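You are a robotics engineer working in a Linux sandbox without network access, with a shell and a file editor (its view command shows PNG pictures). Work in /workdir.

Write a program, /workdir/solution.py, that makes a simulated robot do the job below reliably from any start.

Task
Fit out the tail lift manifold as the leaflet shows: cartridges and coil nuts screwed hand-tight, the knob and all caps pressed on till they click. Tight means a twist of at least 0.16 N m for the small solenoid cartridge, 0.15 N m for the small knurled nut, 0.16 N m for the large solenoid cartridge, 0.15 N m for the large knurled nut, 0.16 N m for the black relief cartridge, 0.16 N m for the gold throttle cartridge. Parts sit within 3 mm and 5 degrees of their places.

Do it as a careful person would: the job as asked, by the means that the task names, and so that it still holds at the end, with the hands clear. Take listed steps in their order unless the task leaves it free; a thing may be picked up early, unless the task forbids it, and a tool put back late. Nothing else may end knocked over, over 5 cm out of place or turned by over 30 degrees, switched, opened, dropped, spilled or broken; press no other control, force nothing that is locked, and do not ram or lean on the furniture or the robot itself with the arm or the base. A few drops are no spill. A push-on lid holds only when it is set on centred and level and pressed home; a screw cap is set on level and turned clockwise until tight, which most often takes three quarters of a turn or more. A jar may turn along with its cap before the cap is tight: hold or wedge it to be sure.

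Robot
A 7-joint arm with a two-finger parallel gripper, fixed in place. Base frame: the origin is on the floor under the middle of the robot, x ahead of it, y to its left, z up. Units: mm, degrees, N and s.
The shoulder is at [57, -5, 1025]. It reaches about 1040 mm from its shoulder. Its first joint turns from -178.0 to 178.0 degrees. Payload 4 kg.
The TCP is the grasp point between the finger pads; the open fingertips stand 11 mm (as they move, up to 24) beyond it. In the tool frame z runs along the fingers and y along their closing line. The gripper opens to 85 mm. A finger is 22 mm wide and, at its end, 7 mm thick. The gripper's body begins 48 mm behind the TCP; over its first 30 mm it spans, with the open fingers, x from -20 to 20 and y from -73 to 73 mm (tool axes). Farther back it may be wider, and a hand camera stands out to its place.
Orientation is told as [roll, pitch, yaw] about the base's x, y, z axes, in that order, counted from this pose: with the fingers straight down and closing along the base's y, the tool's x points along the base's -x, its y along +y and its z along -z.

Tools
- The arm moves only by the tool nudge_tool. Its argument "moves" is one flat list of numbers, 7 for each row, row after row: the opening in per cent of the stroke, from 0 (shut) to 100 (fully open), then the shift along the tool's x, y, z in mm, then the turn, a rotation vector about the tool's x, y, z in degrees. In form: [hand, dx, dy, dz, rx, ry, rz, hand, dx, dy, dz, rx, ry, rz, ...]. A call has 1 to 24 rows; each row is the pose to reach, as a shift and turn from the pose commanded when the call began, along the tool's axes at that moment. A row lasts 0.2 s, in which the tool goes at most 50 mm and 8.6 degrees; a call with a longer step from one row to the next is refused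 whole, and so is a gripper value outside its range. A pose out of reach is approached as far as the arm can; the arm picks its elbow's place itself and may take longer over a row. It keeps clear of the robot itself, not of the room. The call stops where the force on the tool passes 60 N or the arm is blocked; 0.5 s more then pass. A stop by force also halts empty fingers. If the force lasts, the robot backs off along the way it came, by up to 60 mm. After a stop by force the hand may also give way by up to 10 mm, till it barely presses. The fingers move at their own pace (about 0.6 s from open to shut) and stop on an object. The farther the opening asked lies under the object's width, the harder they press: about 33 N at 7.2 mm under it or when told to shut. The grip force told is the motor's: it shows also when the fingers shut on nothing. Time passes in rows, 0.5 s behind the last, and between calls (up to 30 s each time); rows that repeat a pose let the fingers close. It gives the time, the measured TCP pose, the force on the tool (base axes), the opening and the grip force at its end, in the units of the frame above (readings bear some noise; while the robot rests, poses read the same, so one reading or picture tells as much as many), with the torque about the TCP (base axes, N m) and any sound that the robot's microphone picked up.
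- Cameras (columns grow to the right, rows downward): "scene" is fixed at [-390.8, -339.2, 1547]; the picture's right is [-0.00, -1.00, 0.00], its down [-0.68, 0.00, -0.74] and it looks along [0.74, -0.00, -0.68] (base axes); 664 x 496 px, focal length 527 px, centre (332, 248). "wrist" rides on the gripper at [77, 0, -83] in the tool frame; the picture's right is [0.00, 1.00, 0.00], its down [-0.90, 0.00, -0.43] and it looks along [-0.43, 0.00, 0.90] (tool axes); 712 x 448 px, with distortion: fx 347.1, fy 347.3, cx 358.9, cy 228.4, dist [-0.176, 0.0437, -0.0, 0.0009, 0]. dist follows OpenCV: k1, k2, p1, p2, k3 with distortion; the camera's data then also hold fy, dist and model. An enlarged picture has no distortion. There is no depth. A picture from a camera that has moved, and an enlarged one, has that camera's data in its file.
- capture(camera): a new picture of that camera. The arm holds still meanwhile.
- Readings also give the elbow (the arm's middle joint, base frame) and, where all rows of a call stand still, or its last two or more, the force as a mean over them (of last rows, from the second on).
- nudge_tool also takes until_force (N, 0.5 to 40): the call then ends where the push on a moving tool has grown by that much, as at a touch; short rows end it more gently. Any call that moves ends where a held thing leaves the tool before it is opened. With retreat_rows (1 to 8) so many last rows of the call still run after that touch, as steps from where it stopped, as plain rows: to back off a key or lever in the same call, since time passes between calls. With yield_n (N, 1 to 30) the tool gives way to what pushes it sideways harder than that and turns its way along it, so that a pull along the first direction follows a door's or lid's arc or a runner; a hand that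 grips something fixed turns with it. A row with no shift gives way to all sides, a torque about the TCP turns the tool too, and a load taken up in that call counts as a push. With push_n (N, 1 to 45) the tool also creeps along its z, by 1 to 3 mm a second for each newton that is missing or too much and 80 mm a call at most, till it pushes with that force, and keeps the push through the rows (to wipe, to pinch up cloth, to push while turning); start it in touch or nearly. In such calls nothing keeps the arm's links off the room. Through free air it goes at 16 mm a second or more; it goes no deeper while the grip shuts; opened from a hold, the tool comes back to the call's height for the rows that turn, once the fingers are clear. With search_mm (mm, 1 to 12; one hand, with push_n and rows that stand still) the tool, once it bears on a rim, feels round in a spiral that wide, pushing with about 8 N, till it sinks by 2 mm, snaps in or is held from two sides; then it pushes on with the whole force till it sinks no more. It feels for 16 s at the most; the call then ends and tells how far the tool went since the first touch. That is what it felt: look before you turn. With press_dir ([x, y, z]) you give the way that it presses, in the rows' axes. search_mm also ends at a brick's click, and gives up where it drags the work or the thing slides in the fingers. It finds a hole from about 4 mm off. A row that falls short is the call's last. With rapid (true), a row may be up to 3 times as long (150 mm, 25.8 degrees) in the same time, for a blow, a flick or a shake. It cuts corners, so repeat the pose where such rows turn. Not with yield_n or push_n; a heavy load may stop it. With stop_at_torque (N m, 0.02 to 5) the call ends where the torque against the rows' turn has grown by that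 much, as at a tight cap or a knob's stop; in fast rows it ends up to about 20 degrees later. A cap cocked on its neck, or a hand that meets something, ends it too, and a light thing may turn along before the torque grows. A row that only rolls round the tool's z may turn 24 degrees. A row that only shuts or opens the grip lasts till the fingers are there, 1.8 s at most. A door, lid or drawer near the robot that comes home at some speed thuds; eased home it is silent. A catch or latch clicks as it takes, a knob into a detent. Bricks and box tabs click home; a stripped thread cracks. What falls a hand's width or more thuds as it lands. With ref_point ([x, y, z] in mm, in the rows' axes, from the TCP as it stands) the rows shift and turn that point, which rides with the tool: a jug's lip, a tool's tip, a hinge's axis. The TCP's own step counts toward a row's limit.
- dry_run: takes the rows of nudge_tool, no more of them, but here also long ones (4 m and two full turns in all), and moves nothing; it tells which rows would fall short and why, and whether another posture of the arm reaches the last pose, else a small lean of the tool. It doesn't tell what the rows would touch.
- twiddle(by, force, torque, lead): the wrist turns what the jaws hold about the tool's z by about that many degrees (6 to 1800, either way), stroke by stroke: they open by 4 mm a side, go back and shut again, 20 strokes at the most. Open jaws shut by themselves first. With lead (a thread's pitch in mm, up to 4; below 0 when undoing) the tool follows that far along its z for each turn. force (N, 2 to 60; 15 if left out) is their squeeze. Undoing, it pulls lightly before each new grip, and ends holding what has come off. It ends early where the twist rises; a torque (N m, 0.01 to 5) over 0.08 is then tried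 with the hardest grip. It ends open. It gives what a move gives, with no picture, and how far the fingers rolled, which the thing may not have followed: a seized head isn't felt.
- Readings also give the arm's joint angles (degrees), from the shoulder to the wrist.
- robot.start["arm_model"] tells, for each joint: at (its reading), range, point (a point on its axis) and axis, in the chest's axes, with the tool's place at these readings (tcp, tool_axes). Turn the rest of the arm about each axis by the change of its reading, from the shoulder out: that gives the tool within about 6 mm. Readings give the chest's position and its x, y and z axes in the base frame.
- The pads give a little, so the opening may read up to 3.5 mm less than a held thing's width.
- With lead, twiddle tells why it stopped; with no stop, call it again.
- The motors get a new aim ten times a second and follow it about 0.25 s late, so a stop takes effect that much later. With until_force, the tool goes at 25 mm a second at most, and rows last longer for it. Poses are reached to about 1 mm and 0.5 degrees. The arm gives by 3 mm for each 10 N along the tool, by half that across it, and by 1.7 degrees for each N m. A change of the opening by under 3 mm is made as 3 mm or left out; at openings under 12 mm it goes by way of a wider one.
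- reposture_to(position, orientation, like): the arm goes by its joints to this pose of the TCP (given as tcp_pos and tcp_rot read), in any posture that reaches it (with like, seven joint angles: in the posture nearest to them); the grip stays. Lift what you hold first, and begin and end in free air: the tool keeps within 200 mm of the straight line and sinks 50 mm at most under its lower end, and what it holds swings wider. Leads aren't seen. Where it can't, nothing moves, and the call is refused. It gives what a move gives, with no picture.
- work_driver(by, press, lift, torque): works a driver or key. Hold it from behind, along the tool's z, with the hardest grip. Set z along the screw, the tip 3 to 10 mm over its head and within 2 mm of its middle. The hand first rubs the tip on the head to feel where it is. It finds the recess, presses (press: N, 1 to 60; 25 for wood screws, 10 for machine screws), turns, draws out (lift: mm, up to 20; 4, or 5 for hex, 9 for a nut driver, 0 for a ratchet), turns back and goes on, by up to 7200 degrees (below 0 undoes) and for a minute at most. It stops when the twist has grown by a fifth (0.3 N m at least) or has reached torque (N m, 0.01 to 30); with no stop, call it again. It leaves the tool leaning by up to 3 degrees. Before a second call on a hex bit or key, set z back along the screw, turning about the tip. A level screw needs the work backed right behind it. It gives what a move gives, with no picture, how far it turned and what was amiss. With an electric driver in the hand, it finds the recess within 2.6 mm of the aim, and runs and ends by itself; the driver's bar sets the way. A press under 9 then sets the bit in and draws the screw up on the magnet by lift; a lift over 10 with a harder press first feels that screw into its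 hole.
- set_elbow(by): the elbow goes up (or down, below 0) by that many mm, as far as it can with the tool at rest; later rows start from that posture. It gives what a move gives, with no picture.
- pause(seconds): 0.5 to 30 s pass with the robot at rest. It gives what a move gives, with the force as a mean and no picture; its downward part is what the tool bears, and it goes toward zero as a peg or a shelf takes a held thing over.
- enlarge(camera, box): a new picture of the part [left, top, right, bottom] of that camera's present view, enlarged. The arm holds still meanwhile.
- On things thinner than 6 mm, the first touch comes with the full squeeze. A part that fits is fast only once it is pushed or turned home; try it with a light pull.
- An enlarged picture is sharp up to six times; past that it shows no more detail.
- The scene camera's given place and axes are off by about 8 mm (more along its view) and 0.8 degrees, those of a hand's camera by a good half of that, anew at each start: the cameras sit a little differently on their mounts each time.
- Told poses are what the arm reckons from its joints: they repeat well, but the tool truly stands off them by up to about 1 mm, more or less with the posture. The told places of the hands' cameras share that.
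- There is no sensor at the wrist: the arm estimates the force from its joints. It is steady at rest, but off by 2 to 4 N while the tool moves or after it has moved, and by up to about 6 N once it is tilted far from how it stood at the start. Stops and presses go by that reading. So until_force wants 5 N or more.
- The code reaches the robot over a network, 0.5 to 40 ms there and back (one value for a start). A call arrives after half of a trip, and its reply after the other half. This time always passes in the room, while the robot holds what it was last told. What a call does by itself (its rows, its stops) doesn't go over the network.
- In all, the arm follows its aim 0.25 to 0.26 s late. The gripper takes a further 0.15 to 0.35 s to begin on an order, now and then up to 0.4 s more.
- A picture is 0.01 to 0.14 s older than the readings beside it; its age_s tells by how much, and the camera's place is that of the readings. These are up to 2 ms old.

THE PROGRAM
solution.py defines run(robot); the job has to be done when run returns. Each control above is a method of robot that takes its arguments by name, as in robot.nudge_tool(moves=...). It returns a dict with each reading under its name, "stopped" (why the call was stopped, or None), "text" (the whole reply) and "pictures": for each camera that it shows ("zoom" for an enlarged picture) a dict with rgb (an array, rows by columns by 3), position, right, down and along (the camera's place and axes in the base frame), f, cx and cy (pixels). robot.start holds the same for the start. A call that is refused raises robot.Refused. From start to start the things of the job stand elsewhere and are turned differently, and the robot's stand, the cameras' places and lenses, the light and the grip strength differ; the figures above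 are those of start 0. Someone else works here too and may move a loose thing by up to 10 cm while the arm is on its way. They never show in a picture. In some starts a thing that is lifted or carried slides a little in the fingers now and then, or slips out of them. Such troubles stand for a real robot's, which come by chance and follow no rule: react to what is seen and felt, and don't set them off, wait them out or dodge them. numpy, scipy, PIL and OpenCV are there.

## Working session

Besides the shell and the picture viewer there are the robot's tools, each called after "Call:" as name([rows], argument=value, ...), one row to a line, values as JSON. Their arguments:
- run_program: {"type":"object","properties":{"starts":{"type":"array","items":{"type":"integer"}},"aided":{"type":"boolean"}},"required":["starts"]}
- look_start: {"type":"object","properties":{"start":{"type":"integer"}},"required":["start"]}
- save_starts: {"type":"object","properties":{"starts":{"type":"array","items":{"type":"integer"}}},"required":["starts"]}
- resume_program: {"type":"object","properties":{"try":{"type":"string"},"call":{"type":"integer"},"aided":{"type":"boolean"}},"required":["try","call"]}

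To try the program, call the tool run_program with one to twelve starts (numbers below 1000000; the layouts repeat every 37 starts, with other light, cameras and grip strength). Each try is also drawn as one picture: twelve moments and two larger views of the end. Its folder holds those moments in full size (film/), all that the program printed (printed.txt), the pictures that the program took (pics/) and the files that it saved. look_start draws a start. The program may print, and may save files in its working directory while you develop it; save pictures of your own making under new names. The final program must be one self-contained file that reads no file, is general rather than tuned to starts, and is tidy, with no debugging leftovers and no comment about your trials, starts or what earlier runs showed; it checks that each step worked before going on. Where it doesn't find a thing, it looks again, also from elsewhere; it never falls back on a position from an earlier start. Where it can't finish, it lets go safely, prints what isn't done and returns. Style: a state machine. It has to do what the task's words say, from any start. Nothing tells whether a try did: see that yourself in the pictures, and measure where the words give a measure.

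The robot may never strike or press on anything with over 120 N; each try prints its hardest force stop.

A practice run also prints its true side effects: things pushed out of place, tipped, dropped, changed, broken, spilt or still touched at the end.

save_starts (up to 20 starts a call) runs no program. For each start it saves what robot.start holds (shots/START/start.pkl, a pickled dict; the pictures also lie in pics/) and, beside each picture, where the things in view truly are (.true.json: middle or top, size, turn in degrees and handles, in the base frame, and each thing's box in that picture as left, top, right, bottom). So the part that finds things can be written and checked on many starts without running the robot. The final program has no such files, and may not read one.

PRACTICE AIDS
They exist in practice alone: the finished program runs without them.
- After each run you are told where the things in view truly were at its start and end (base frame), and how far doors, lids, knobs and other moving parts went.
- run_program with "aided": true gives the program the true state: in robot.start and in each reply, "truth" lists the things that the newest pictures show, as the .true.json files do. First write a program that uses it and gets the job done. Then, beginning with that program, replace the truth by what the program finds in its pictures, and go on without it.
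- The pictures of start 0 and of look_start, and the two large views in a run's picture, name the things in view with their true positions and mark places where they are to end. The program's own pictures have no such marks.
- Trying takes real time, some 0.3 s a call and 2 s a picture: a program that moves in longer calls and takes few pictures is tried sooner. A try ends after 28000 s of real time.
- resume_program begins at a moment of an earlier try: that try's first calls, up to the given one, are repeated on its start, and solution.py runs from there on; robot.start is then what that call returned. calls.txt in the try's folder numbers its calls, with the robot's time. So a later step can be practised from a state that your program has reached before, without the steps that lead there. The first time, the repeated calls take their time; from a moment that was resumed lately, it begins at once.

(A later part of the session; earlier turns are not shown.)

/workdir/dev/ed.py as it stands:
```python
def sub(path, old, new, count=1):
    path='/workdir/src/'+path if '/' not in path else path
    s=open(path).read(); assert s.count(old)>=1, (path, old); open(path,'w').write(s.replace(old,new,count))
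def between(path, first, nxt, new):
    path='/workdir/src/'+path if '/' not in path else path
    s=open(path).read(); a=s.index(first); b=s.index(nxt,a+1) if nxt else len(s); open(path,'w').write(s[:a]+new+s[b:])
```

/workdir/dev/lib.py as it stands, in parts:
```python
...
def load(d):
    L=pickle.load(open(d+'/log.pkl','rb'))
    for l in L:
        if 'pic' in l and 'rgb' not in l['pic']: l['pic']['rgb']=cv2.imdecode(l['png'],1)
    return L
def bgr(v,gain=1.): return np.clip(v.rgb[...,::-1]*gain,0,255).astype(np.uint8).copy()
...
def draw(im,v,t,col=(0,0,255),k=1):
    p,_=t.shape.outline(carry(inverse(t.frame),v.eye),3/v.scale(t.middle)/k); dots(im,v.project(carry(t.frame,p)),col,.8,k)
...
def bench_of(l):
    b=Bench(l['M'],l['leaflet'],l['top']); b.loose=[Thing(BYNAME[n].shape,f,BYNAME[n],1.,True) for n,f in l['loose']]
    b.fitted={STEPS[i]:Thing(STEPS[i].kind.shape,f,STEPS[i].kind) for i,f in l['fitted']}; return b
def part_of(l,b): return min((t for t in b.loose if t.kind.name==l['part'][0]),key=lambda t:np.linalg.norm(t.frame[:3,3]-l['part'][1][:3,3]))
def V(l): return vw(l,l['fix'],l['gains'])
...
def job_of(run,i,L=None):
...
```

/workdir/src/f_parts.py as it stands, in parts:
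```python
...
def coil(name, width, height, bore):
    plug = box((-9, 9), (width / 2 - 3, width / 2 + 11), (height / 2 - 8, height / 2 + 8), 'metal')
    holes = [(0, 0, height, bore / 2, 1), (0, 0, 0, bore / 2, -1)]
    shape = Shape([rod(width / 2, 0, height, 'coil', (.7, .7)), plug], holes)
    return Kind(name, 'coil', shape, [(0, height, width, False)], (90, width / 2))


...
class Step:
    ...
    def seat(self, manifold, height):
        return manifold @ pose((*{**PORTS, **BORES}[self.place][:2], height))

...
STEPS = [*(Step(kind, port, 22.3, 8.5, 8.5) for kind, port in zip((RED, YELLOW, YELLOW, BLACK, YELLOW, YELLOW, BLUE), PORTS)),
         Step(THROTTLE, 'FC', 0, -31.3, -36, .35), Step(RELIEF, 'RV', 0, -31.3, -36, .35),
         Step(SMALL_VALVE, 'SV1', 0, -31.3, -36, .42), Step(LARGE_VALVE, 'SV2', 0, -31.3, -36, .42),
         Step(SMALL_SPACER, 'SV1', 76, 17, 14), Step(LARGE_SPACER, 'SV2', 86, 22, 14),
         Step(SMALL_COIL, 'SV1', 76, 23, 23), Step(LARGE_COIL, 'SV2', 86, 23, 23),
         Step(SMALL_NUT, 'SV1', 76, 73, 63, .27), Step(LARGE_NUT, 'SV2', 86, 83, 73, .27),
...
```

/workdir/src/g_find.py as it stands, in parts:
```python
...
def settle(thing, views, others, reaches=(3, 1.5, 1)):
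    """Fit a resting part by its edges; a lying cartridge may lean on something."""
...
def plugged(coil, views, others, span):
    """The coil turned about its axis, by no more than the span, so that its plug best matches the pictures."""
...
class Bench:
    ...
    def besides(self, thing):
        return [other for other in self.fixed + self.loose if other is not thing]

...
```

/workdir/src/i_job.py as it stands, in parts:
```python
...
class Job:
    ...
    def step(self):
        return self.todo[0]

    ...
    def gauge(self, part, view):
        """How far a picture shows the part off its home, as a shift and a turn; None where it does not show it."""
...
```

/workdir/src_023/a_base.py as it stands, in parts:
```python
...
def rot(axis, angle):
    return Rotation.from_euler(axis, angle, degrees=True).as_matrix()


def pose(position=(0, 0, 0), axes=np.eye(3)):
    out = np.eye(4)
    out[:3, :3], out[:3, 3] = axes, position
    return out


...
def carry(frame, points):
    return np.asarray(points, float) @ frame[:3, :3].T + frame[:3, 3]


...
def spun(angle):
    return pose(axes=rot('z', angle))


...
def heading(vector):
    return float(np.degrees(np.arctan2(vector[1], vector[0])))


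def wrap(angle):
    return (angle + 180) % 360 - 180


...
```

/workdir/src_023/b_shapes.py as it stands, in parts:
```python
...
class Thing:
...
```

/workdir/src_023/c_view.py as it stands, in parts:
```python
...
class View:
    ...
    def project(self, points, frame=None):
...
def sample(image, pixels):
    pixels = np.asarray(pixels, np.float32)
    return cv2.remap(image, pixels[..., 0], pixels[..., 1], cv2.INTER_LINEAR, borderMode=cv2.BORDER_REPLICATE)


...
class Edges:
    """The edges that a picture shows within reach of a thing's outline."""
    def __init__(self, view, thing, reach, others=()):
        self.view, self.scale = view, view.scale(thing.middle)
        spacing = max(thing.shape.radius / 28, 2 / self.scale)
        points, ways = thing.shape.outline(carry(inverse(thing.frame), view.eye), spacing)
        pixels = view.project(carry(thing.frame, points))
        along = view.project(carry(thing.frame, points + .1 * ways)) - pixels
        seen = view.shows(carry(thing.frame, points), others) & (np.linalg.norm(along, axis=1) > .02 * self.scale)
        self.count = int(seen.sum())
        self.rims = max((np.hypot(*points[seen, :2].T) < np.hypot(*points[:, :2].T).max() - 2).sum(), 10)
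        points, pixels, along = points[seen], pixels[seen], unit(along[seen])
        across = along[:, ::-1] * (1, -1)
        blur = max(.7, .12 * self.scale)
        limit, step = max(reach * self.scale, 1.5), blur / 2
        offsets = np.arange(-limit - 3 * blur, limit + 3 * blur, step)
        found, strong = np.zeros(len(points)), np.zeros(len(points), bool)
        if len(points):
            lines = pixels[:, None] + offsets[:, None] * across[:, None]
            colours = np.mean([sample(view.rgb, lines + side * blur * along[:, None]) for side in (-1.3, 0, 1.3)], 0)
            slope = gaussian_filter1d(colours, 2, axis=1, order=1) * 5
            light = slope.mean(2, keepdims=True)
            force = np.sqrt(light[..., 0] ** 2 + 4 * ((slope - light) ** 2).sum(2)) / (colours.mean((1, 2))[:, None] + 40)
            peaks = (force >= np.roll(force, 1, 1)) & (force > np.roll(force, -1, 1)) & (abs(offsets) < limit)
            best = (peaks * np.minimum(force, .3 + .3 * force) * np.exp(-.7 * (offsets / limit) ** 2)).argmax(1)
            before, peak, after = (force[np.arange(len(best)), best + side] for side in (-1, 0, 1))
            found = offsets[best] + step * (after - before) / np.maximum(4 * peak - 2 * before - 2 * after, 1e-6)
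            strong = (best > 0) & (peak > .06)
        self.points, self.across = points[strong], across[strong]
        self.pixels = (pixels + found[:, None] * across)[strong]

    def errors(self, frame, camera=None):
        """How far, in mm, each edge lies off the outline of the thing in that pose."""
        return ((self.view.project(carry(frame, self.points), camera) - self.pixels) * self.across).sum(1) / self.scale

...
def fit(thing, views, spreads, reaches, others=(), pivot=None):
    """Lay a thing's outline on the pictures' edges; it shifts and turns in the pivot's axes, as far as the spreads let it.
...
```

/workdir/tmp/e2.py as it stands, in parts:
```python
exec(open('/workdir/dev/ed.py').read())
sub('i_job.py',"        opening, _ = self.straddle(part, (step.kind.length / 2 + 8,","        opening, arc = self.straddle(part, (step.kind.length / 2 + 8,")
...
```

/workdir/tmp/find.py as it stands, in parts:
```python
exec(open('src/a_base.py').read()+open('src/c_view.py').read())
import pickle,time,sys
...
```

View /workdir/tmp/a.png

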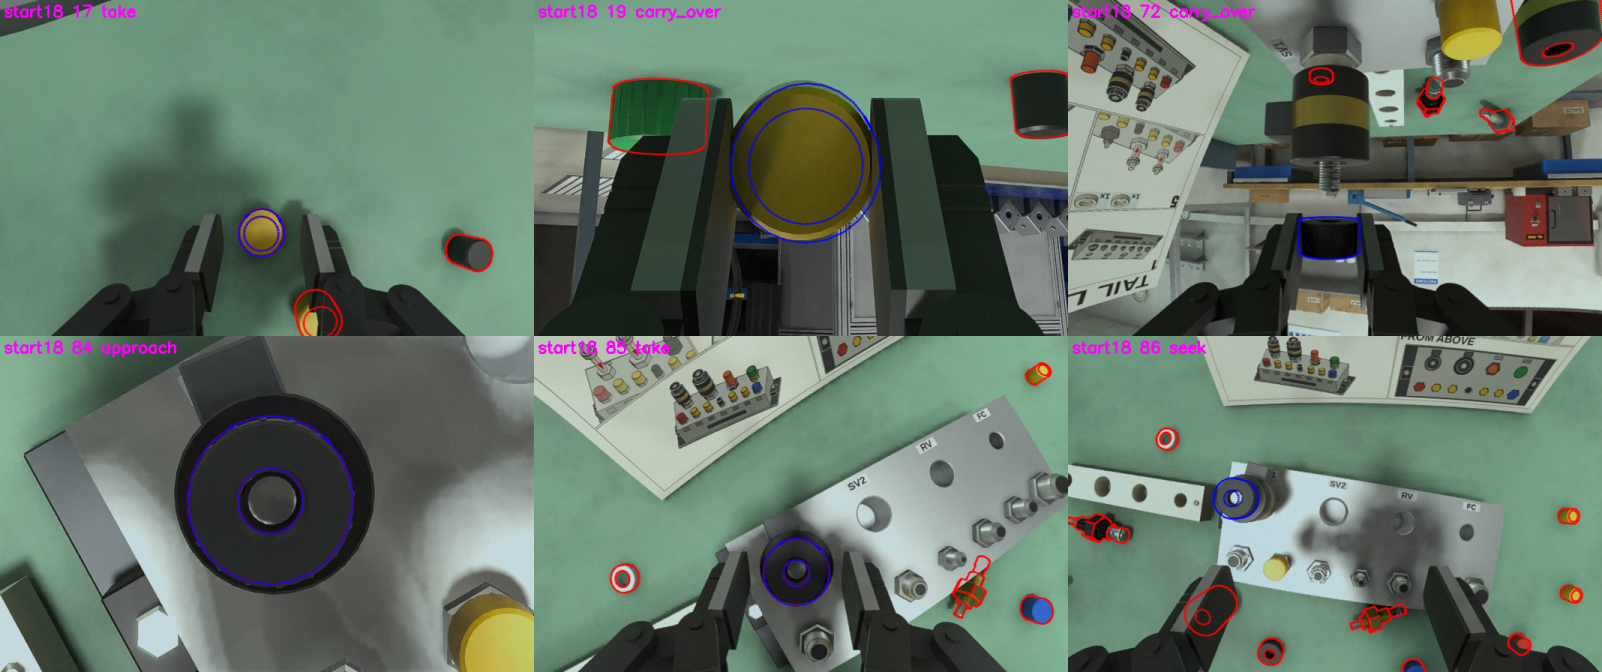

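```bash
cd /workdir && export OMP_NUM_THREADS=1 OPENBLAS_NUM_THREADS=1 && cp -r src src_024 && python - <<'E'
exec(open('dev/ed.py').read())
sub('c_view.py',"found, strong = np.zeros(len(points)), np.zeros(len(points), bool)","found, peak, strong = np.zeros(len(points)), np.zeros(len(points)), np.zeros(len(points), bool)")
sub('c_view.py',"self.points, self.across = points[strong], across[strong]","self.points, self.across, self.strengths = points[strong], across[strong], peak[strong]")
E
cat > tmp/t10.py <<'E'
exec(open('/workdir/dev/lib.py').read())
def mk(cap):
    def sup(thing, views, others):
        out=0
        for view in views:
            e=Edges(view, thing, 1, others); w=np.minimum(e.strengths/cap,1)*np.exp(-(e.errors(thing.frame)/max(.5,.9/e.scale))**2)
            out+=(3*w.sum()-e.count*.5)/2
        return out
    return sup
SUP=[support,mk(.15),mk(.3),mk(.6)]
for run in sorted(glob.glob('/workdir/runs/024_start*')+glob.glob('/workdir/runs/02[01]_start*')):
    L=load(run); name=run.split('/')[-1]
    for i,l in enumerate(L):
        if l['zoom'] and l['step']>=0 and STEPS[l['step']].kind.family=='coil' and (l['tag']=='approach' or l['tag']=='inspect' and '024' in name):
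            J=job_of(name,i,L); step=STEPS[l['step']]; close=V(l); view=V(L[i-1])
            tr=[t['yaw'] for t in l['truth'] if t['name']==step.kind.name and t['tilt']<10]
            if not tr: continue
            out=[]
            for support in SUP:
                if l['tag']=='inspect':
                    part=J.bench.fitted[step]; J.close_up=lambda *a: close; J.held=False
                    part.frame=step.seat(J.manifold,step.home); off=J.gauge(part,view); out.append(wrap(off[4]+heading(J.manifold[:3,0])-tr[0]))
                else:
                    part=J.part; others=J.bench.besides(part); t,_=settle(Thing(part.kind.core,part.frame,part.kind),[view,close],others,(5,3,1.5))
                    out.append(wrap(heading(plugged(t,[view,close],others,180).frame[:3,0])-tr[0]))
                    out.append(wrap(heading(plugged(t,[view],others,180).frame[:3,0])-tr[0]))
            print(name,i,l['tag'],np.round(out,1),flush=True)
E
timeout 570 python tmp/t10.py
```

```text
020_start0 125 approach [-1.  -0.5 -1.   0.  -1.   0.  -1.   0. ]
020_start0 132 approach [ -0.5   0.   -1.   -0.5  -1.   -0.5 164.5  -0.5]
020_start10 115 approach [0.5 1.  0.5 1.  0.5 1.  0.5 1. ]
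020_start10 122 approach [  0.5   0.5   0.5   0.5   0.5   0.5 176.5 175.5]
020_start21 120 approach [0.5 0.  0.  0.  0.  0.  0.  0. ]
020_start21 127 approach [   0.     0.5    0.     0.5    0.     0.5  169.  -168.5]
020_start3 160 approach [   2.     2.     1.5    2.     1.     2.     1.  -137.5]
020_start3 167 approach [-0.5 -1.  -2.5 -2.  -1.5 -2.  -1.  -1.5]
020_start4 122 approach [0.5 1.  0.5 1.  0.5 1.  0.5 1. ]
020_start4 129 approach [ 171.   171.   155.5  156.   155.   155.5 -160.  -175. ]
020_start5 133 approach [-0.5  0.5  0.   0.5  0.   0.5  0.   0.5]
020_start5 140 approach [   0.5    0.5    1.     1.     1.     1.  -178.5    1. ]
020_start8 120 approach [   0.5    1.     1.     1.5    1.     1.5 -141.  -145. ]
020_start8 125 approach [0.5 0.5 0.5 1.  1.  1.  1.  1. ]
020_start8 132 approach [0.  0.5 0.  0.5 0.  0.  0.  0. ]
021_start1 125 approach [-1. -1. -1. -1. -1. -1. -1. -1.]
021_start1 132 approach [-0.5  0.  -0.5 -0.5 -0.5 -0.5 -0.5 -0.5]
021_start11 136 approach [-0.5 -0.5 -1.  -1.  -1.  -1.  -1.  -1. ]
021_start11 143 approach [-0.5 -0.5 -0.5 -0.5 -0.5  0.  -0.5  0. ]
021_start12 122 approach [-0.5  0.   0.   0.  -0.5  0.  -0.5 -0.5]
021_start12 129 approach [  0.    0.   -0.5   0.   -0.5   0.  168.    0. ]
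021_start13 183 approach [1.  1.5 1.  1.  1.  1.5 1.  1.5]
021_start13 190 approach [ 0.   0.   0.  -0.5 -1.  -0.5 -1.  -0.5]
021_start13 199 approach [-0.1 -0.1 -0.6 -0.1 -0.6 -0.6 -0.6 -0.6]
021_start14 129 approach [0.5 0.5 0.5 0.5 0.5 0.5 0.5 0.5]
021_start14 136 approach [ -0.5  -0.5  -0.5  -0.5  -0.5  -0.5 151.   -0.5]
021_start15 127 approach [   1.     2.     1.5    2.5    1.5    6.  -143.  -144.5]
021_start15 134 approach [   0.    0.    0.    0.    0.    0. -159.    0.]
021_start16 115 approach [-0.5 -0.5 -0.5 -0.5 -0.5 -0.5 -0.5 -0.5]
021_start16 122 approach [ 0.  -3.   1.  -2.5  6.  -8.  -4.  -8. ]
021_start17 144 approach [-1. -1. -1. -1. -1. -1. -1. -1.]
021_start17 151 approach [   0.     0.5    0.     0.5    0.   153.  -154.5  174. ]
021_start4 133 approach [   0.5    1.     0.5    1.     0.5    1.     0.5 -173.5]
021_start4 140 approach [   0.  -172.5    0.  -172.  -176.  -175.5 -176.  -175.5]
021_start5 151 approach [-0.5 -0.5 -0.5 -0.5 -0.5 -0.5 -0.5 -0.5]
021_start5 158 approach [0.5 0.  0.5 0.5 0.5 0.5 0.5 0.5]
021_start7 115 approach [   0.5    0.     0.     0.     0.     0.  -175.     0. ]
021_start7 122 approach [   0.   175.     1.     1.     1.     1.  -176.   174.5]
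021_start9 119 approach [0.5 1.  0.5 1.  1.  1.  0.5 1. ]
021_start9 126 approach [  0.5   1.    0.5   0.5   0.5   0.5 150.  149.5]
024_start18 58 approach [1.  2.  1.  1.5 1.  1.5 1.  1.5]
024_start19 88 approach [1.  1.  0.5 1.  0.5 1.  0.5 1. ]
024_start19 125 inspect [-0.3 -0.8  7.2  8.2]
024_start19 128 inspect [2.5 2.5 2.5 2.5]
```

```bash
cd /workdir && export OMP_NUM_THREADS=1 OPENBLAS_NUM_THREADS=1 && T=1 W=534 C=3 G=1.3 python dev/pics.py tmp/a.png 020_start4:128,129,131 021_start4:140 021_start7:122 021_start16:122; grep -n -A28 'CHOOSE large valve coil' runs/020_start4/out.txt | sed -e 's/ real=.*//; s/ j\[[^]]*\]//' | cut -c1-170 | grep -v ' c[0-9]' | head -30; grep verdict runs/020_start4/out.txt | grep 'valve coil'
```

```text
128 large valve coil belief [ 501.39 -109.36  765.02] [([503.0, -109.0, 765.0], 38.0, 0)]
129 large valve coil belief [ 501.65 -109.98  764.92] [([503.0, -109.0, 765.0], 38.0, 0)]
802:CHOOSE large valve coil at SV2 t=1237
803-  plan large valve coil at [-297.33 -127.14  -42.98] tilt 0 tooltilt 0 phi 0 tip [ 0.    0.   15.33] w 46 open 62 cost 5.7 aside False
804-APPROACH large valve coil at SV2 t=1237
808-    pic 128
809-    pic 129
810-    fit settle/approach [0.03 0.09 0.25 0.   0.   0.  ] share 0.72
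811-Traceback (most recent call last):
812-  File "solution.py", line 2242, in run
813-    try: J.run()
814-         ~~~~~^^
815-  File "solution.py", line 1525, in run
816-    state = state()
817-  File "solution.py", line 2204, in g
818-    r = f(self)
819-  File "solution.py", line 1832, in approach
820-    return self.approach if self.plan(space) else self.choose
821-                                      ^^^^^
822-NameError: name 'space' is not defined. Did you mean: 'self.space'?Traceback (most recent call last):
  File "/workdir/dev/pics.py", line 7, in <module>
    l=L[i]; v=vw(l,l['fix'],l['gains']); im=bgr(v,float(os.environ.get('G',1)))
      ~^^^
IndexError: list index out of range
```

View /workdir/tmp/a.png

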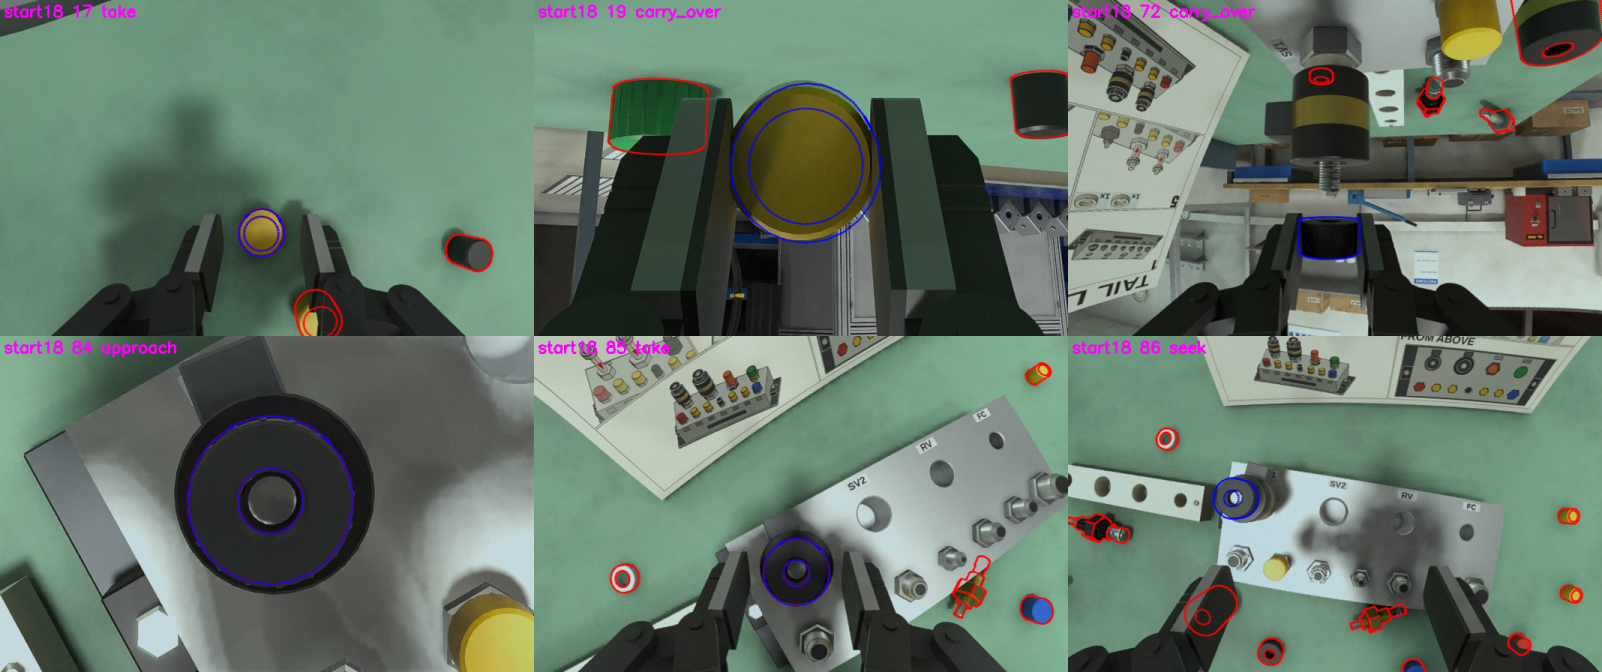

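```bash
cd /workdir && export OMP_NUM_THREADS=1 OPENBLAS_NUM_THREADS=1 && RAW=1 W=534 C=3 G=1.3 python dev/pics.py tmp/a.png 020_start4:128,129 021_start4:140 021_start7:122 021_start16:122 021_start15:127
```

```text
(no output)
```

View /workdir/tmp/a.png

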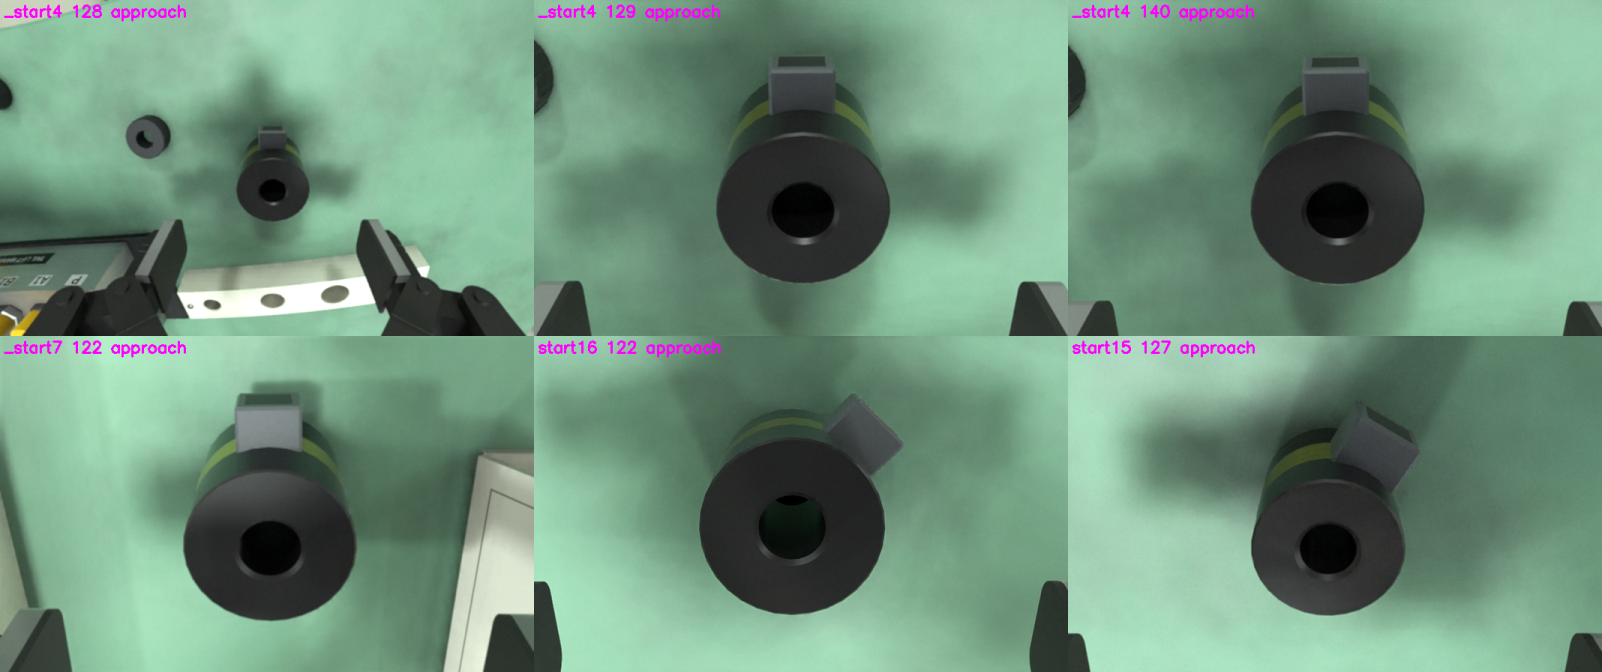

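```bash
cd /workdir && export OMP_NUM_THREADS=1 OPENBLAS_NUM_THREADS=1 && cat > tmp/t11.py <<'E'
exec(open('/workdir/dev/lib.py').read())
D=[]
for run in sorted(glob.glob('/workdir/runs/024_start*')+glob.glob('/workdir/runs/02[01]_start*')):
    L=load(run); name=run.split('/')[-1]
    for i,l in enumerate(L):
        if l['zoom'] and l['step']>=0 and STEPS[l['step']].kind.family=='coil' and (l['tag'] in('approach','carry_over') or l['tag']=='inspect' and '024' in name):
            step=STEPS[l['step']]
            tr=[t['yaw'] for t in l['truth'] if t['name']==step.kind.name and t['tilt']<10]
            if tr: D.append((name,i,{k:v for k,v in l.items() if k!='png'},{k:v for k,v in L[i-1].items() if k!='png'},tr[0]))
pickle.dump(D,open('tmp/coils.pkl','wb')); print(len(D))
E
python tmp/t11.py; cat > tmp/t12.py <<'E'
exec(open('/workdir/dev/lib.py').read())
D=pickle.load(open('tmp/coils.pkl','rb')); ims=[]
for name,i,l,l0,yaw in D:
    if l['tag']!='approach': continue
    k=STEPS[l['step']].kind; close=V(l); t,_=settle(Thing(k.core,l['part'][1],k),[close],[],(3,1.5,1))
    t=Thing(k.shape,pose(t.frame[:3,3],rot('z',yaw)),k)
    im=bgr(close,1.5); K=3; im=cv2.resize(im,None,fx=K,fy=K); draw(im,close,t,k=K)
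    c=close.project(carry(t.frame,(0,k.girth-7,k.length/2+2))).astype(int); c=np.clip(c,(70,60),(712-70,448-60))*K
    im=im[c[1]-60*K:c[1]+60*K,c[0]-66*K:c[0]+66*K].copy(); cv2.putText(im,f'{name[4:]} {i} {k.name[:5]}',(5,22),0,.7,(255,0,255),2); ims.append(im)
ims=ims[::4][:12]
while len(ims)%4: ims.append(ims[0]*0)
cv2.imwrite('tmp/a.png',np.vstack([np.hstack(ims[i:i+4]) for i in range(0,len(ims),4)]))
E
python tmp/t12.py
```

```text
100
```

View /workdir/tmp/a.png

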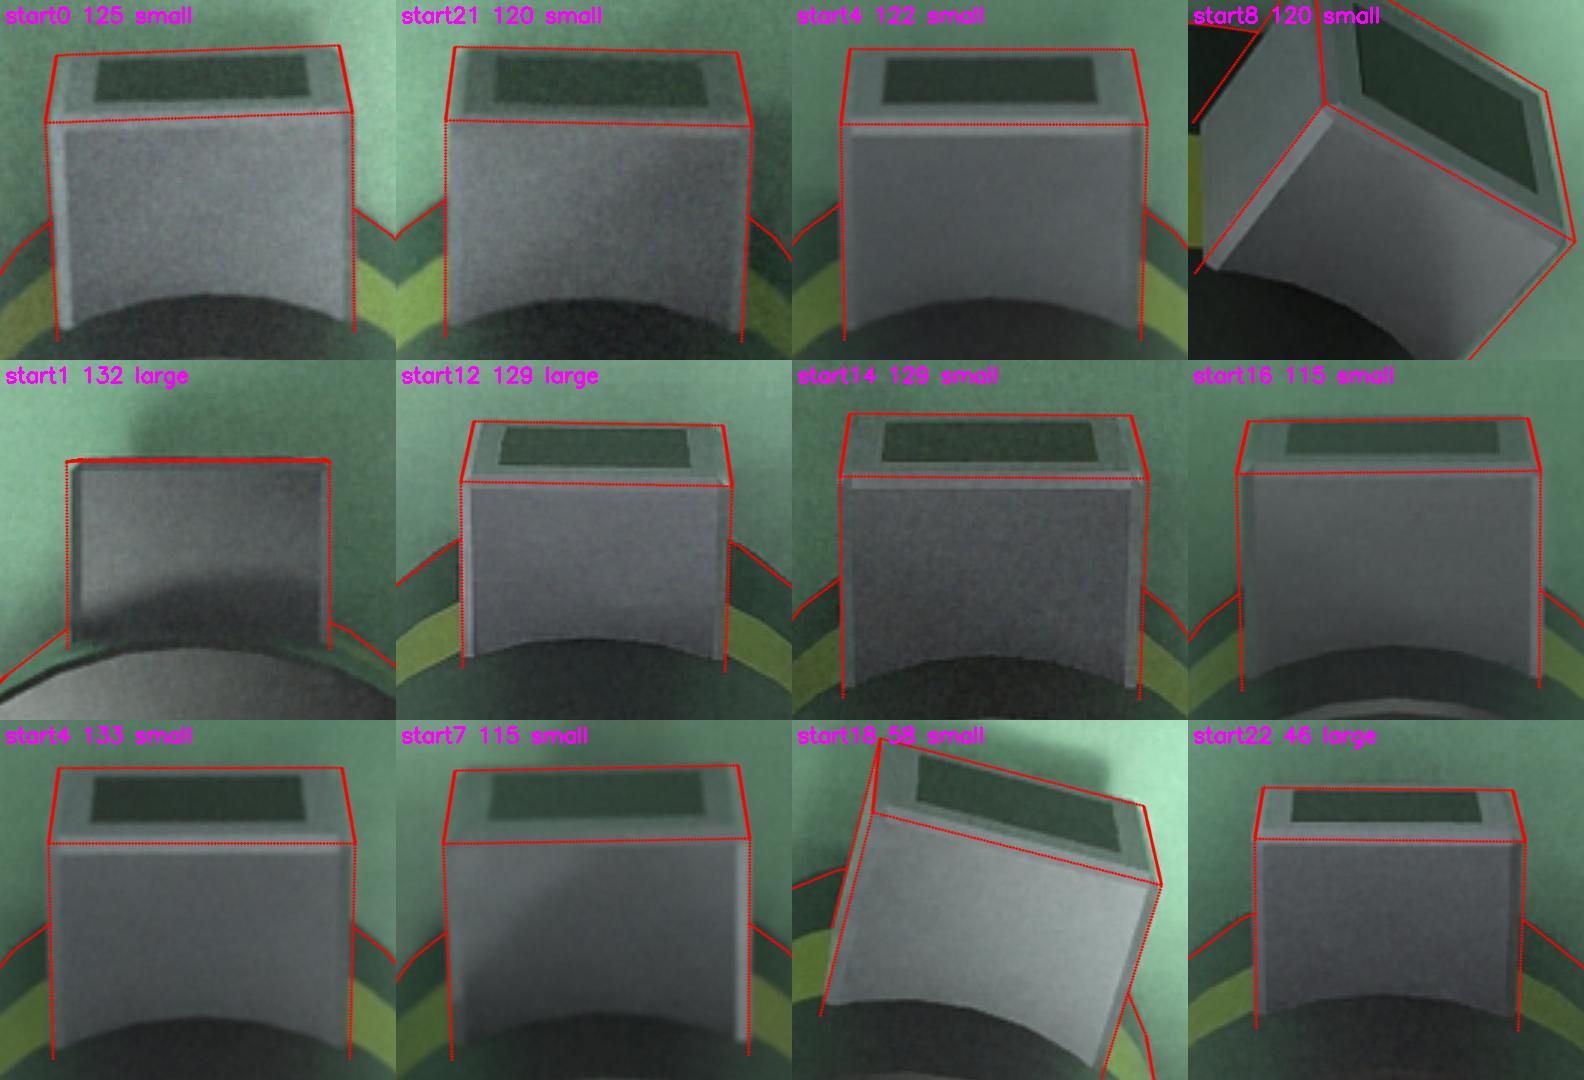

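```bash
cd /workdir && export OMP_NUM_THREADS=1 OPENBLAS_NUM_THREADS=1 && cp src_024/c_view.py src/c_view.py && cat > tmp/t13.py <<'E'
exec(open('/workdir/dev/lib.py').read())
D=pickle.load(open('tmp/coils.pkl','rb'))
def rough(coil,views,others):
    turns=np.arange(-180,180,3)
    coils = [Thing(coil.kind.shape, coil.frame @ spun(turn), coil.kind) for turn in turns]
    m=np.array([support(o,views,others) for o in coils]); out=[]
    for wide in (1e3,7,4):
        d=gaussian_filter1d(m,.5,mode='wrap')-gaussian_filter1d(m,wide,mode='wrap'); b=d.argmax()
        second=d[abs(wrap(turns-turns[b]))>20].max()
        out.append((round(wrap(heading(coils[b].frame[:3,0])-yaw)),round(second/d[b],1)))
    return out
def flanks(coil,view,span):
    kind=coil.kind; turns=np.arange(-span,span+.1,.25)
    spots=np.array(list(product((-9.6,-8.1,8.1,9.6),kind.girth-np.arange(2,11),(kind.length/2+7.5,))))
    pix=view.project(np.array([carry(coil.frame@spun(t),spots) for t in turns]))
    logs=np.log(sample(view.rgb,pix)+20).reshape(len(turns),2,2,-1,3)
    step=np.linalg.norm(np.median(logs[:,:,0]-logs[:,:,1],2),axis=-1)
    m=gaussian_filter1d(np.sqrt(step).sum(1),3,mode='nearest')
    return turns[m.argmax()]
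for name,i,l,l0,yaw in D:
    if l['tag']=='carry_over': continue
    step=STEPS[l['step']]; k=step.kind; close=V(l); view=V(l0); b=bench_of(l)
    if l['tag']=='approach':
        part=part_of(l,b); others=b.besides(part); t,_=settle(Thing(k.core,part.frame,k),[view,close],others,(5,3,1.5))
        r=rough(t,[view,close],others)+rough(t,[view],others)
    else:
        part=b.fitted[step]; others=b.besides(part); t=Thing(k.core,step.seat(l['M'],step.home),k); t,_=fit(t,[close],(.6,.6,.3,0,0,0),(2,1,.6),others)
        r=rough(t,[close],others)
    f=[flanks(Thing(k.shape,pose(t.frame[:3,3],rot('z',yaw+d)),k),close,8)+d for d in (-4,0,4)]
    print(name,i,l['tag'],*[f'{a}/{b}' for a,b in r],'|',*f,flush=True)
E
timeout 570 python tmp/t13.py
```

```text
020_start0 125 approach 1/0.5 1/0.3 1/0.4 1/0.5 1/0.3 1/0.6 | 0.5 0.5 0.5
020_start0 132 approach 0/0.5 0/0.2 0/0.3 0/0.4 0/0.2 0/0.2 | -1.75 -1.75 -1.75
020_start10 115 approach 0/0.3 0/0.1 0/0.2 0/0.2 0/0.1 0/0.2 | 0.75 0.75 0.75
020_start10 122 approach -2/0.5 -2/0.2 -2/0.4 -2/0.6 -2/0.2 -2/0.4 | -0.25 -0.25 -0.25
020_start21 120 approach -2/0.4 -2/0.2 -2/0.2 -2/0.4 -2/0.2 -2/0.3 | -0.75 -0.75 -0.75
020_start21 127 approach 1/0.8 1/0.2 1/0.3 1/0.8 1/0.3 1/0.3 | 0.25 0.25 0.25
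020_start3 160 approach 0/0.4 0/0.2 0/0.3 0/0.4 0/0.2 0/0.3 | 0.75 8.0 8.0
020_start3 167 approach 0/0.3 0/0.3 0/0.3 0/0.5 0/0.5 0/0.6 | -0.75 -0.75 -0.75
020_start4 122 approach 0/0.4 0/0.2 0/0.4 0/0.5 0/0.3 0/0.5 | -0.25 -0.25 -0.25
020_start4 129 approach 173/1.0 -1/0.3 -1/0.4 173/0.9 5/0.4 5/0.5 | 0.0 0.0 0.0
020_start5 133 approach 2/0.4 2/0.2 -2/0.3 -2/0.4 -2/0.2 -2/0.3 | -0.5 -0.5 -0.5
020_start5 140 approach 0/0.6 0/0.2 0/0.2 0/0.5 0/0.2 0/0.3 | 1.5 1.5 1.5
020_start8 120 approach 1/0.5 1/0.2 1/0.2 1/0.6 1/0.2 1/0.2 | -2.25 -2.25 -2.25
020_start8 125 approach 1/0.3 1/0.2 1/0.2 1/0.3 1/0.2 1/0.3 | 0.0 0.0 0.0
020_start8 132 approach -1/0.5 -1/0.2 -1/0.3 -1/0.6 -1/0.2 -1/0.4 | -1.0 -1.0 -1.0
021_start1 125 approach -1/0.3 -1/0.2 -1/0.2 -1/0.3 -1/0.2 -1/0.2 | -1.5 -1.5 -1.5
021_start1 132 approach 0/0.2 0/0.2 0/0.1 0/0.2 0/0.3 0/0.3 | 0.25 0.25 0.25
021_start11 136 approach 0/0.3 0/0.1 0/0.1 0/0.3 0/0.1 0/0.2 | -0.25 -0.25 -0.25
021_start11 143 approach 0/0.4 0/0.1 0/0.1 0/0.3 0/0.1 0/0.1 | -1.75 -1.75 -1.75
021_start12 122 approach 1/0.4 1/0.2 1/0.2 1/0.3 1/0.2 1/0.2 | 0.25 0.25 0.25
021_start12 129 approach 1/0.5 1/0.3 1/0.4 1/0.5 1/0.4 1/0.5 | 1.0 1.0 1.0
021_start13 183 approach 1/0.4 1/0.2 1/0.2 1/0.4 1/0.3 1/0.3 | 1.0 1.0 1.0
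021_start13 190 approach -2/0.4 -2/0.4 -2/0.6 1/0.5 1/0.5 1/0.6 | 0.0 0.0 0.0
021_start13 199 approach -1/0.5 -1/0.2 -1/0.2 -1/0.5 -1/0.3 -1/0.3 | 1.25 1.25 1.25
021_start14 129 approach 0/0.3 0/0.1 0/0.2 0/0.3 0/0.2 0/0.2 | -0.25 -0.25 -0.25
021_start14 136 approach 0/0.6 0/0.2 0/0.2 0/0.6 0/0.2 0/0.2 | -0.75 -0.75 -0.75
021_start15 127 approach 1/0.4 1/0.3 1/0.4 1/0.6 1/0.6 1/0.6 | 1.0 1.0 1.0
021_start15 134 approach 1/0.6 1/0.2 1/0.2 1/0.5 1/0.2 1/0.2 | 0.25 0.25 0.25
021_start16 115 approach 0/0.3 0/0.2 0/0.2 0/0.3 0/0.2 0/0.3 | -1.5 -1.5 -1.5
021_start16 122 approach 0/0.3 0/0.3 0/0.4 -3/0.3 -3/0.4 -3/0.5 | 0.5 0.5 0.5
021_start17 144 approach 1/0.4 1/0.2 1/0.4 1/0.4 1/0.3 1/0.5 | -0.75 -0.75 -0.75
021_start17 151 approach -1/0.6 -1/0.2 -1/0.3 -1/1.0 -1/0.5 -1/0.8 | 0.25 0.25 0.25
021_start4 133 approach 0/0.4 0/0.1 0/0.2 0/0.4 0/0.2 0/0.3 | 0.0 0.0 0.0
021_start4 140 approach -1/1.0 -1/0.2 -1/0.2 -172/0.8 -1/0.4 -1/0.6 | 0.0 0.0 0.0
021_start5 151 approach 0/0.3 0/0.1 0/0.2 0/0.3 0/0.2 0/0.2 | -0.75 -0.75 -0.75
021_start5 158 approach 0/0.4 0/0.2 0/0.2 0/0.5 0/0.2 0/0.2 | 1.25 1.25 1.25
021_start7 115 approach -2/0.4 -2/0.2 -2/0.2 -2/0.4 -2/0.2 -2/0.2 | -1.0 -1.0 -1.0
021_start7 122 approach 2/0.9 2/0.3 2/0.4 173/0.9 -4/0.5 -4/0.6 | 0.25 0.25 0.25
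021_start9 119 approach -1/0.4 -1/0.2 -1/0.3 -1/0.5 -1/0.3 -1/0.5 | 0.0 0.0 0.0
021_start9 126 approach 2/0.7 2/0.3 2/0.4 2/0.5 2/0.3 2/0.3 | 0.5 0.5 0.5
024_start18 58 approach 0/0.3 0/0.2 0/0.2 0/0.3 0/0.2 0/0.3 | 1.5 1.5 1.5
024_start19 88 approach -1/0.5 -1/0.2 -1/0.3 -1/0.6 -1/0.2 -1/0.3 | 0.25 0.25 0.25
024_start19 125 inspect -1/0.4 -1/0.3 -1/0.3 | 0.5 0.5 0.5
024_start19 128 inspect 0/0.8 0/0.5 0/0.4 | 0.5 0.5 0.5
024_start2 60 approach 2/0.3 2/0.3 2/0.4 2/0.3 2/0.3 2/0.4 | 0.5 0.5 0.5
024_start2 93 inspect 1/0.4 1/0.3 1/0.3 | 1.25 1.25 1.25
024_start2 96 inspect 0/0.3 0/0.2 0/0.2 | 0.5 0.5 0.5
024_start20 60 approach 0/0.6 0/0.2 0/0.2 0/0.7 0/0.3 0/0.4 | 1.75 1.75 1.75
024_start20 93 inspect 0/0.4 0/0.2 0/0.2 | 0.5 0.5 0.5
024_start22 46 approach 0/0.3 0/0.1 0/0.2 0/0.2 0/0.1 0/0.1 | 1.0 1.0 1.0
024_start22 72 inspect 1/0.6 1/0.6 1/0.6 | 0.5 0.5 0.5
024_start22 75 inspect 1/0.6 1/0.5 1/0.5 | 1.0 1.0 1.0
024_start6 85 approach 0/0.4 0/0.1 0/0.2 0/0.4 0/0.1 0/0.2 | -0.5 -0.5 -0.5
024_start6 118 inspect 0/0.8 0/0.5 0/0.5 | 0.25 0.25 0.25
024_start6 121 inspect 5/0.8 5/0.5 5/0.6 | 0.25 0.25 0.25
```

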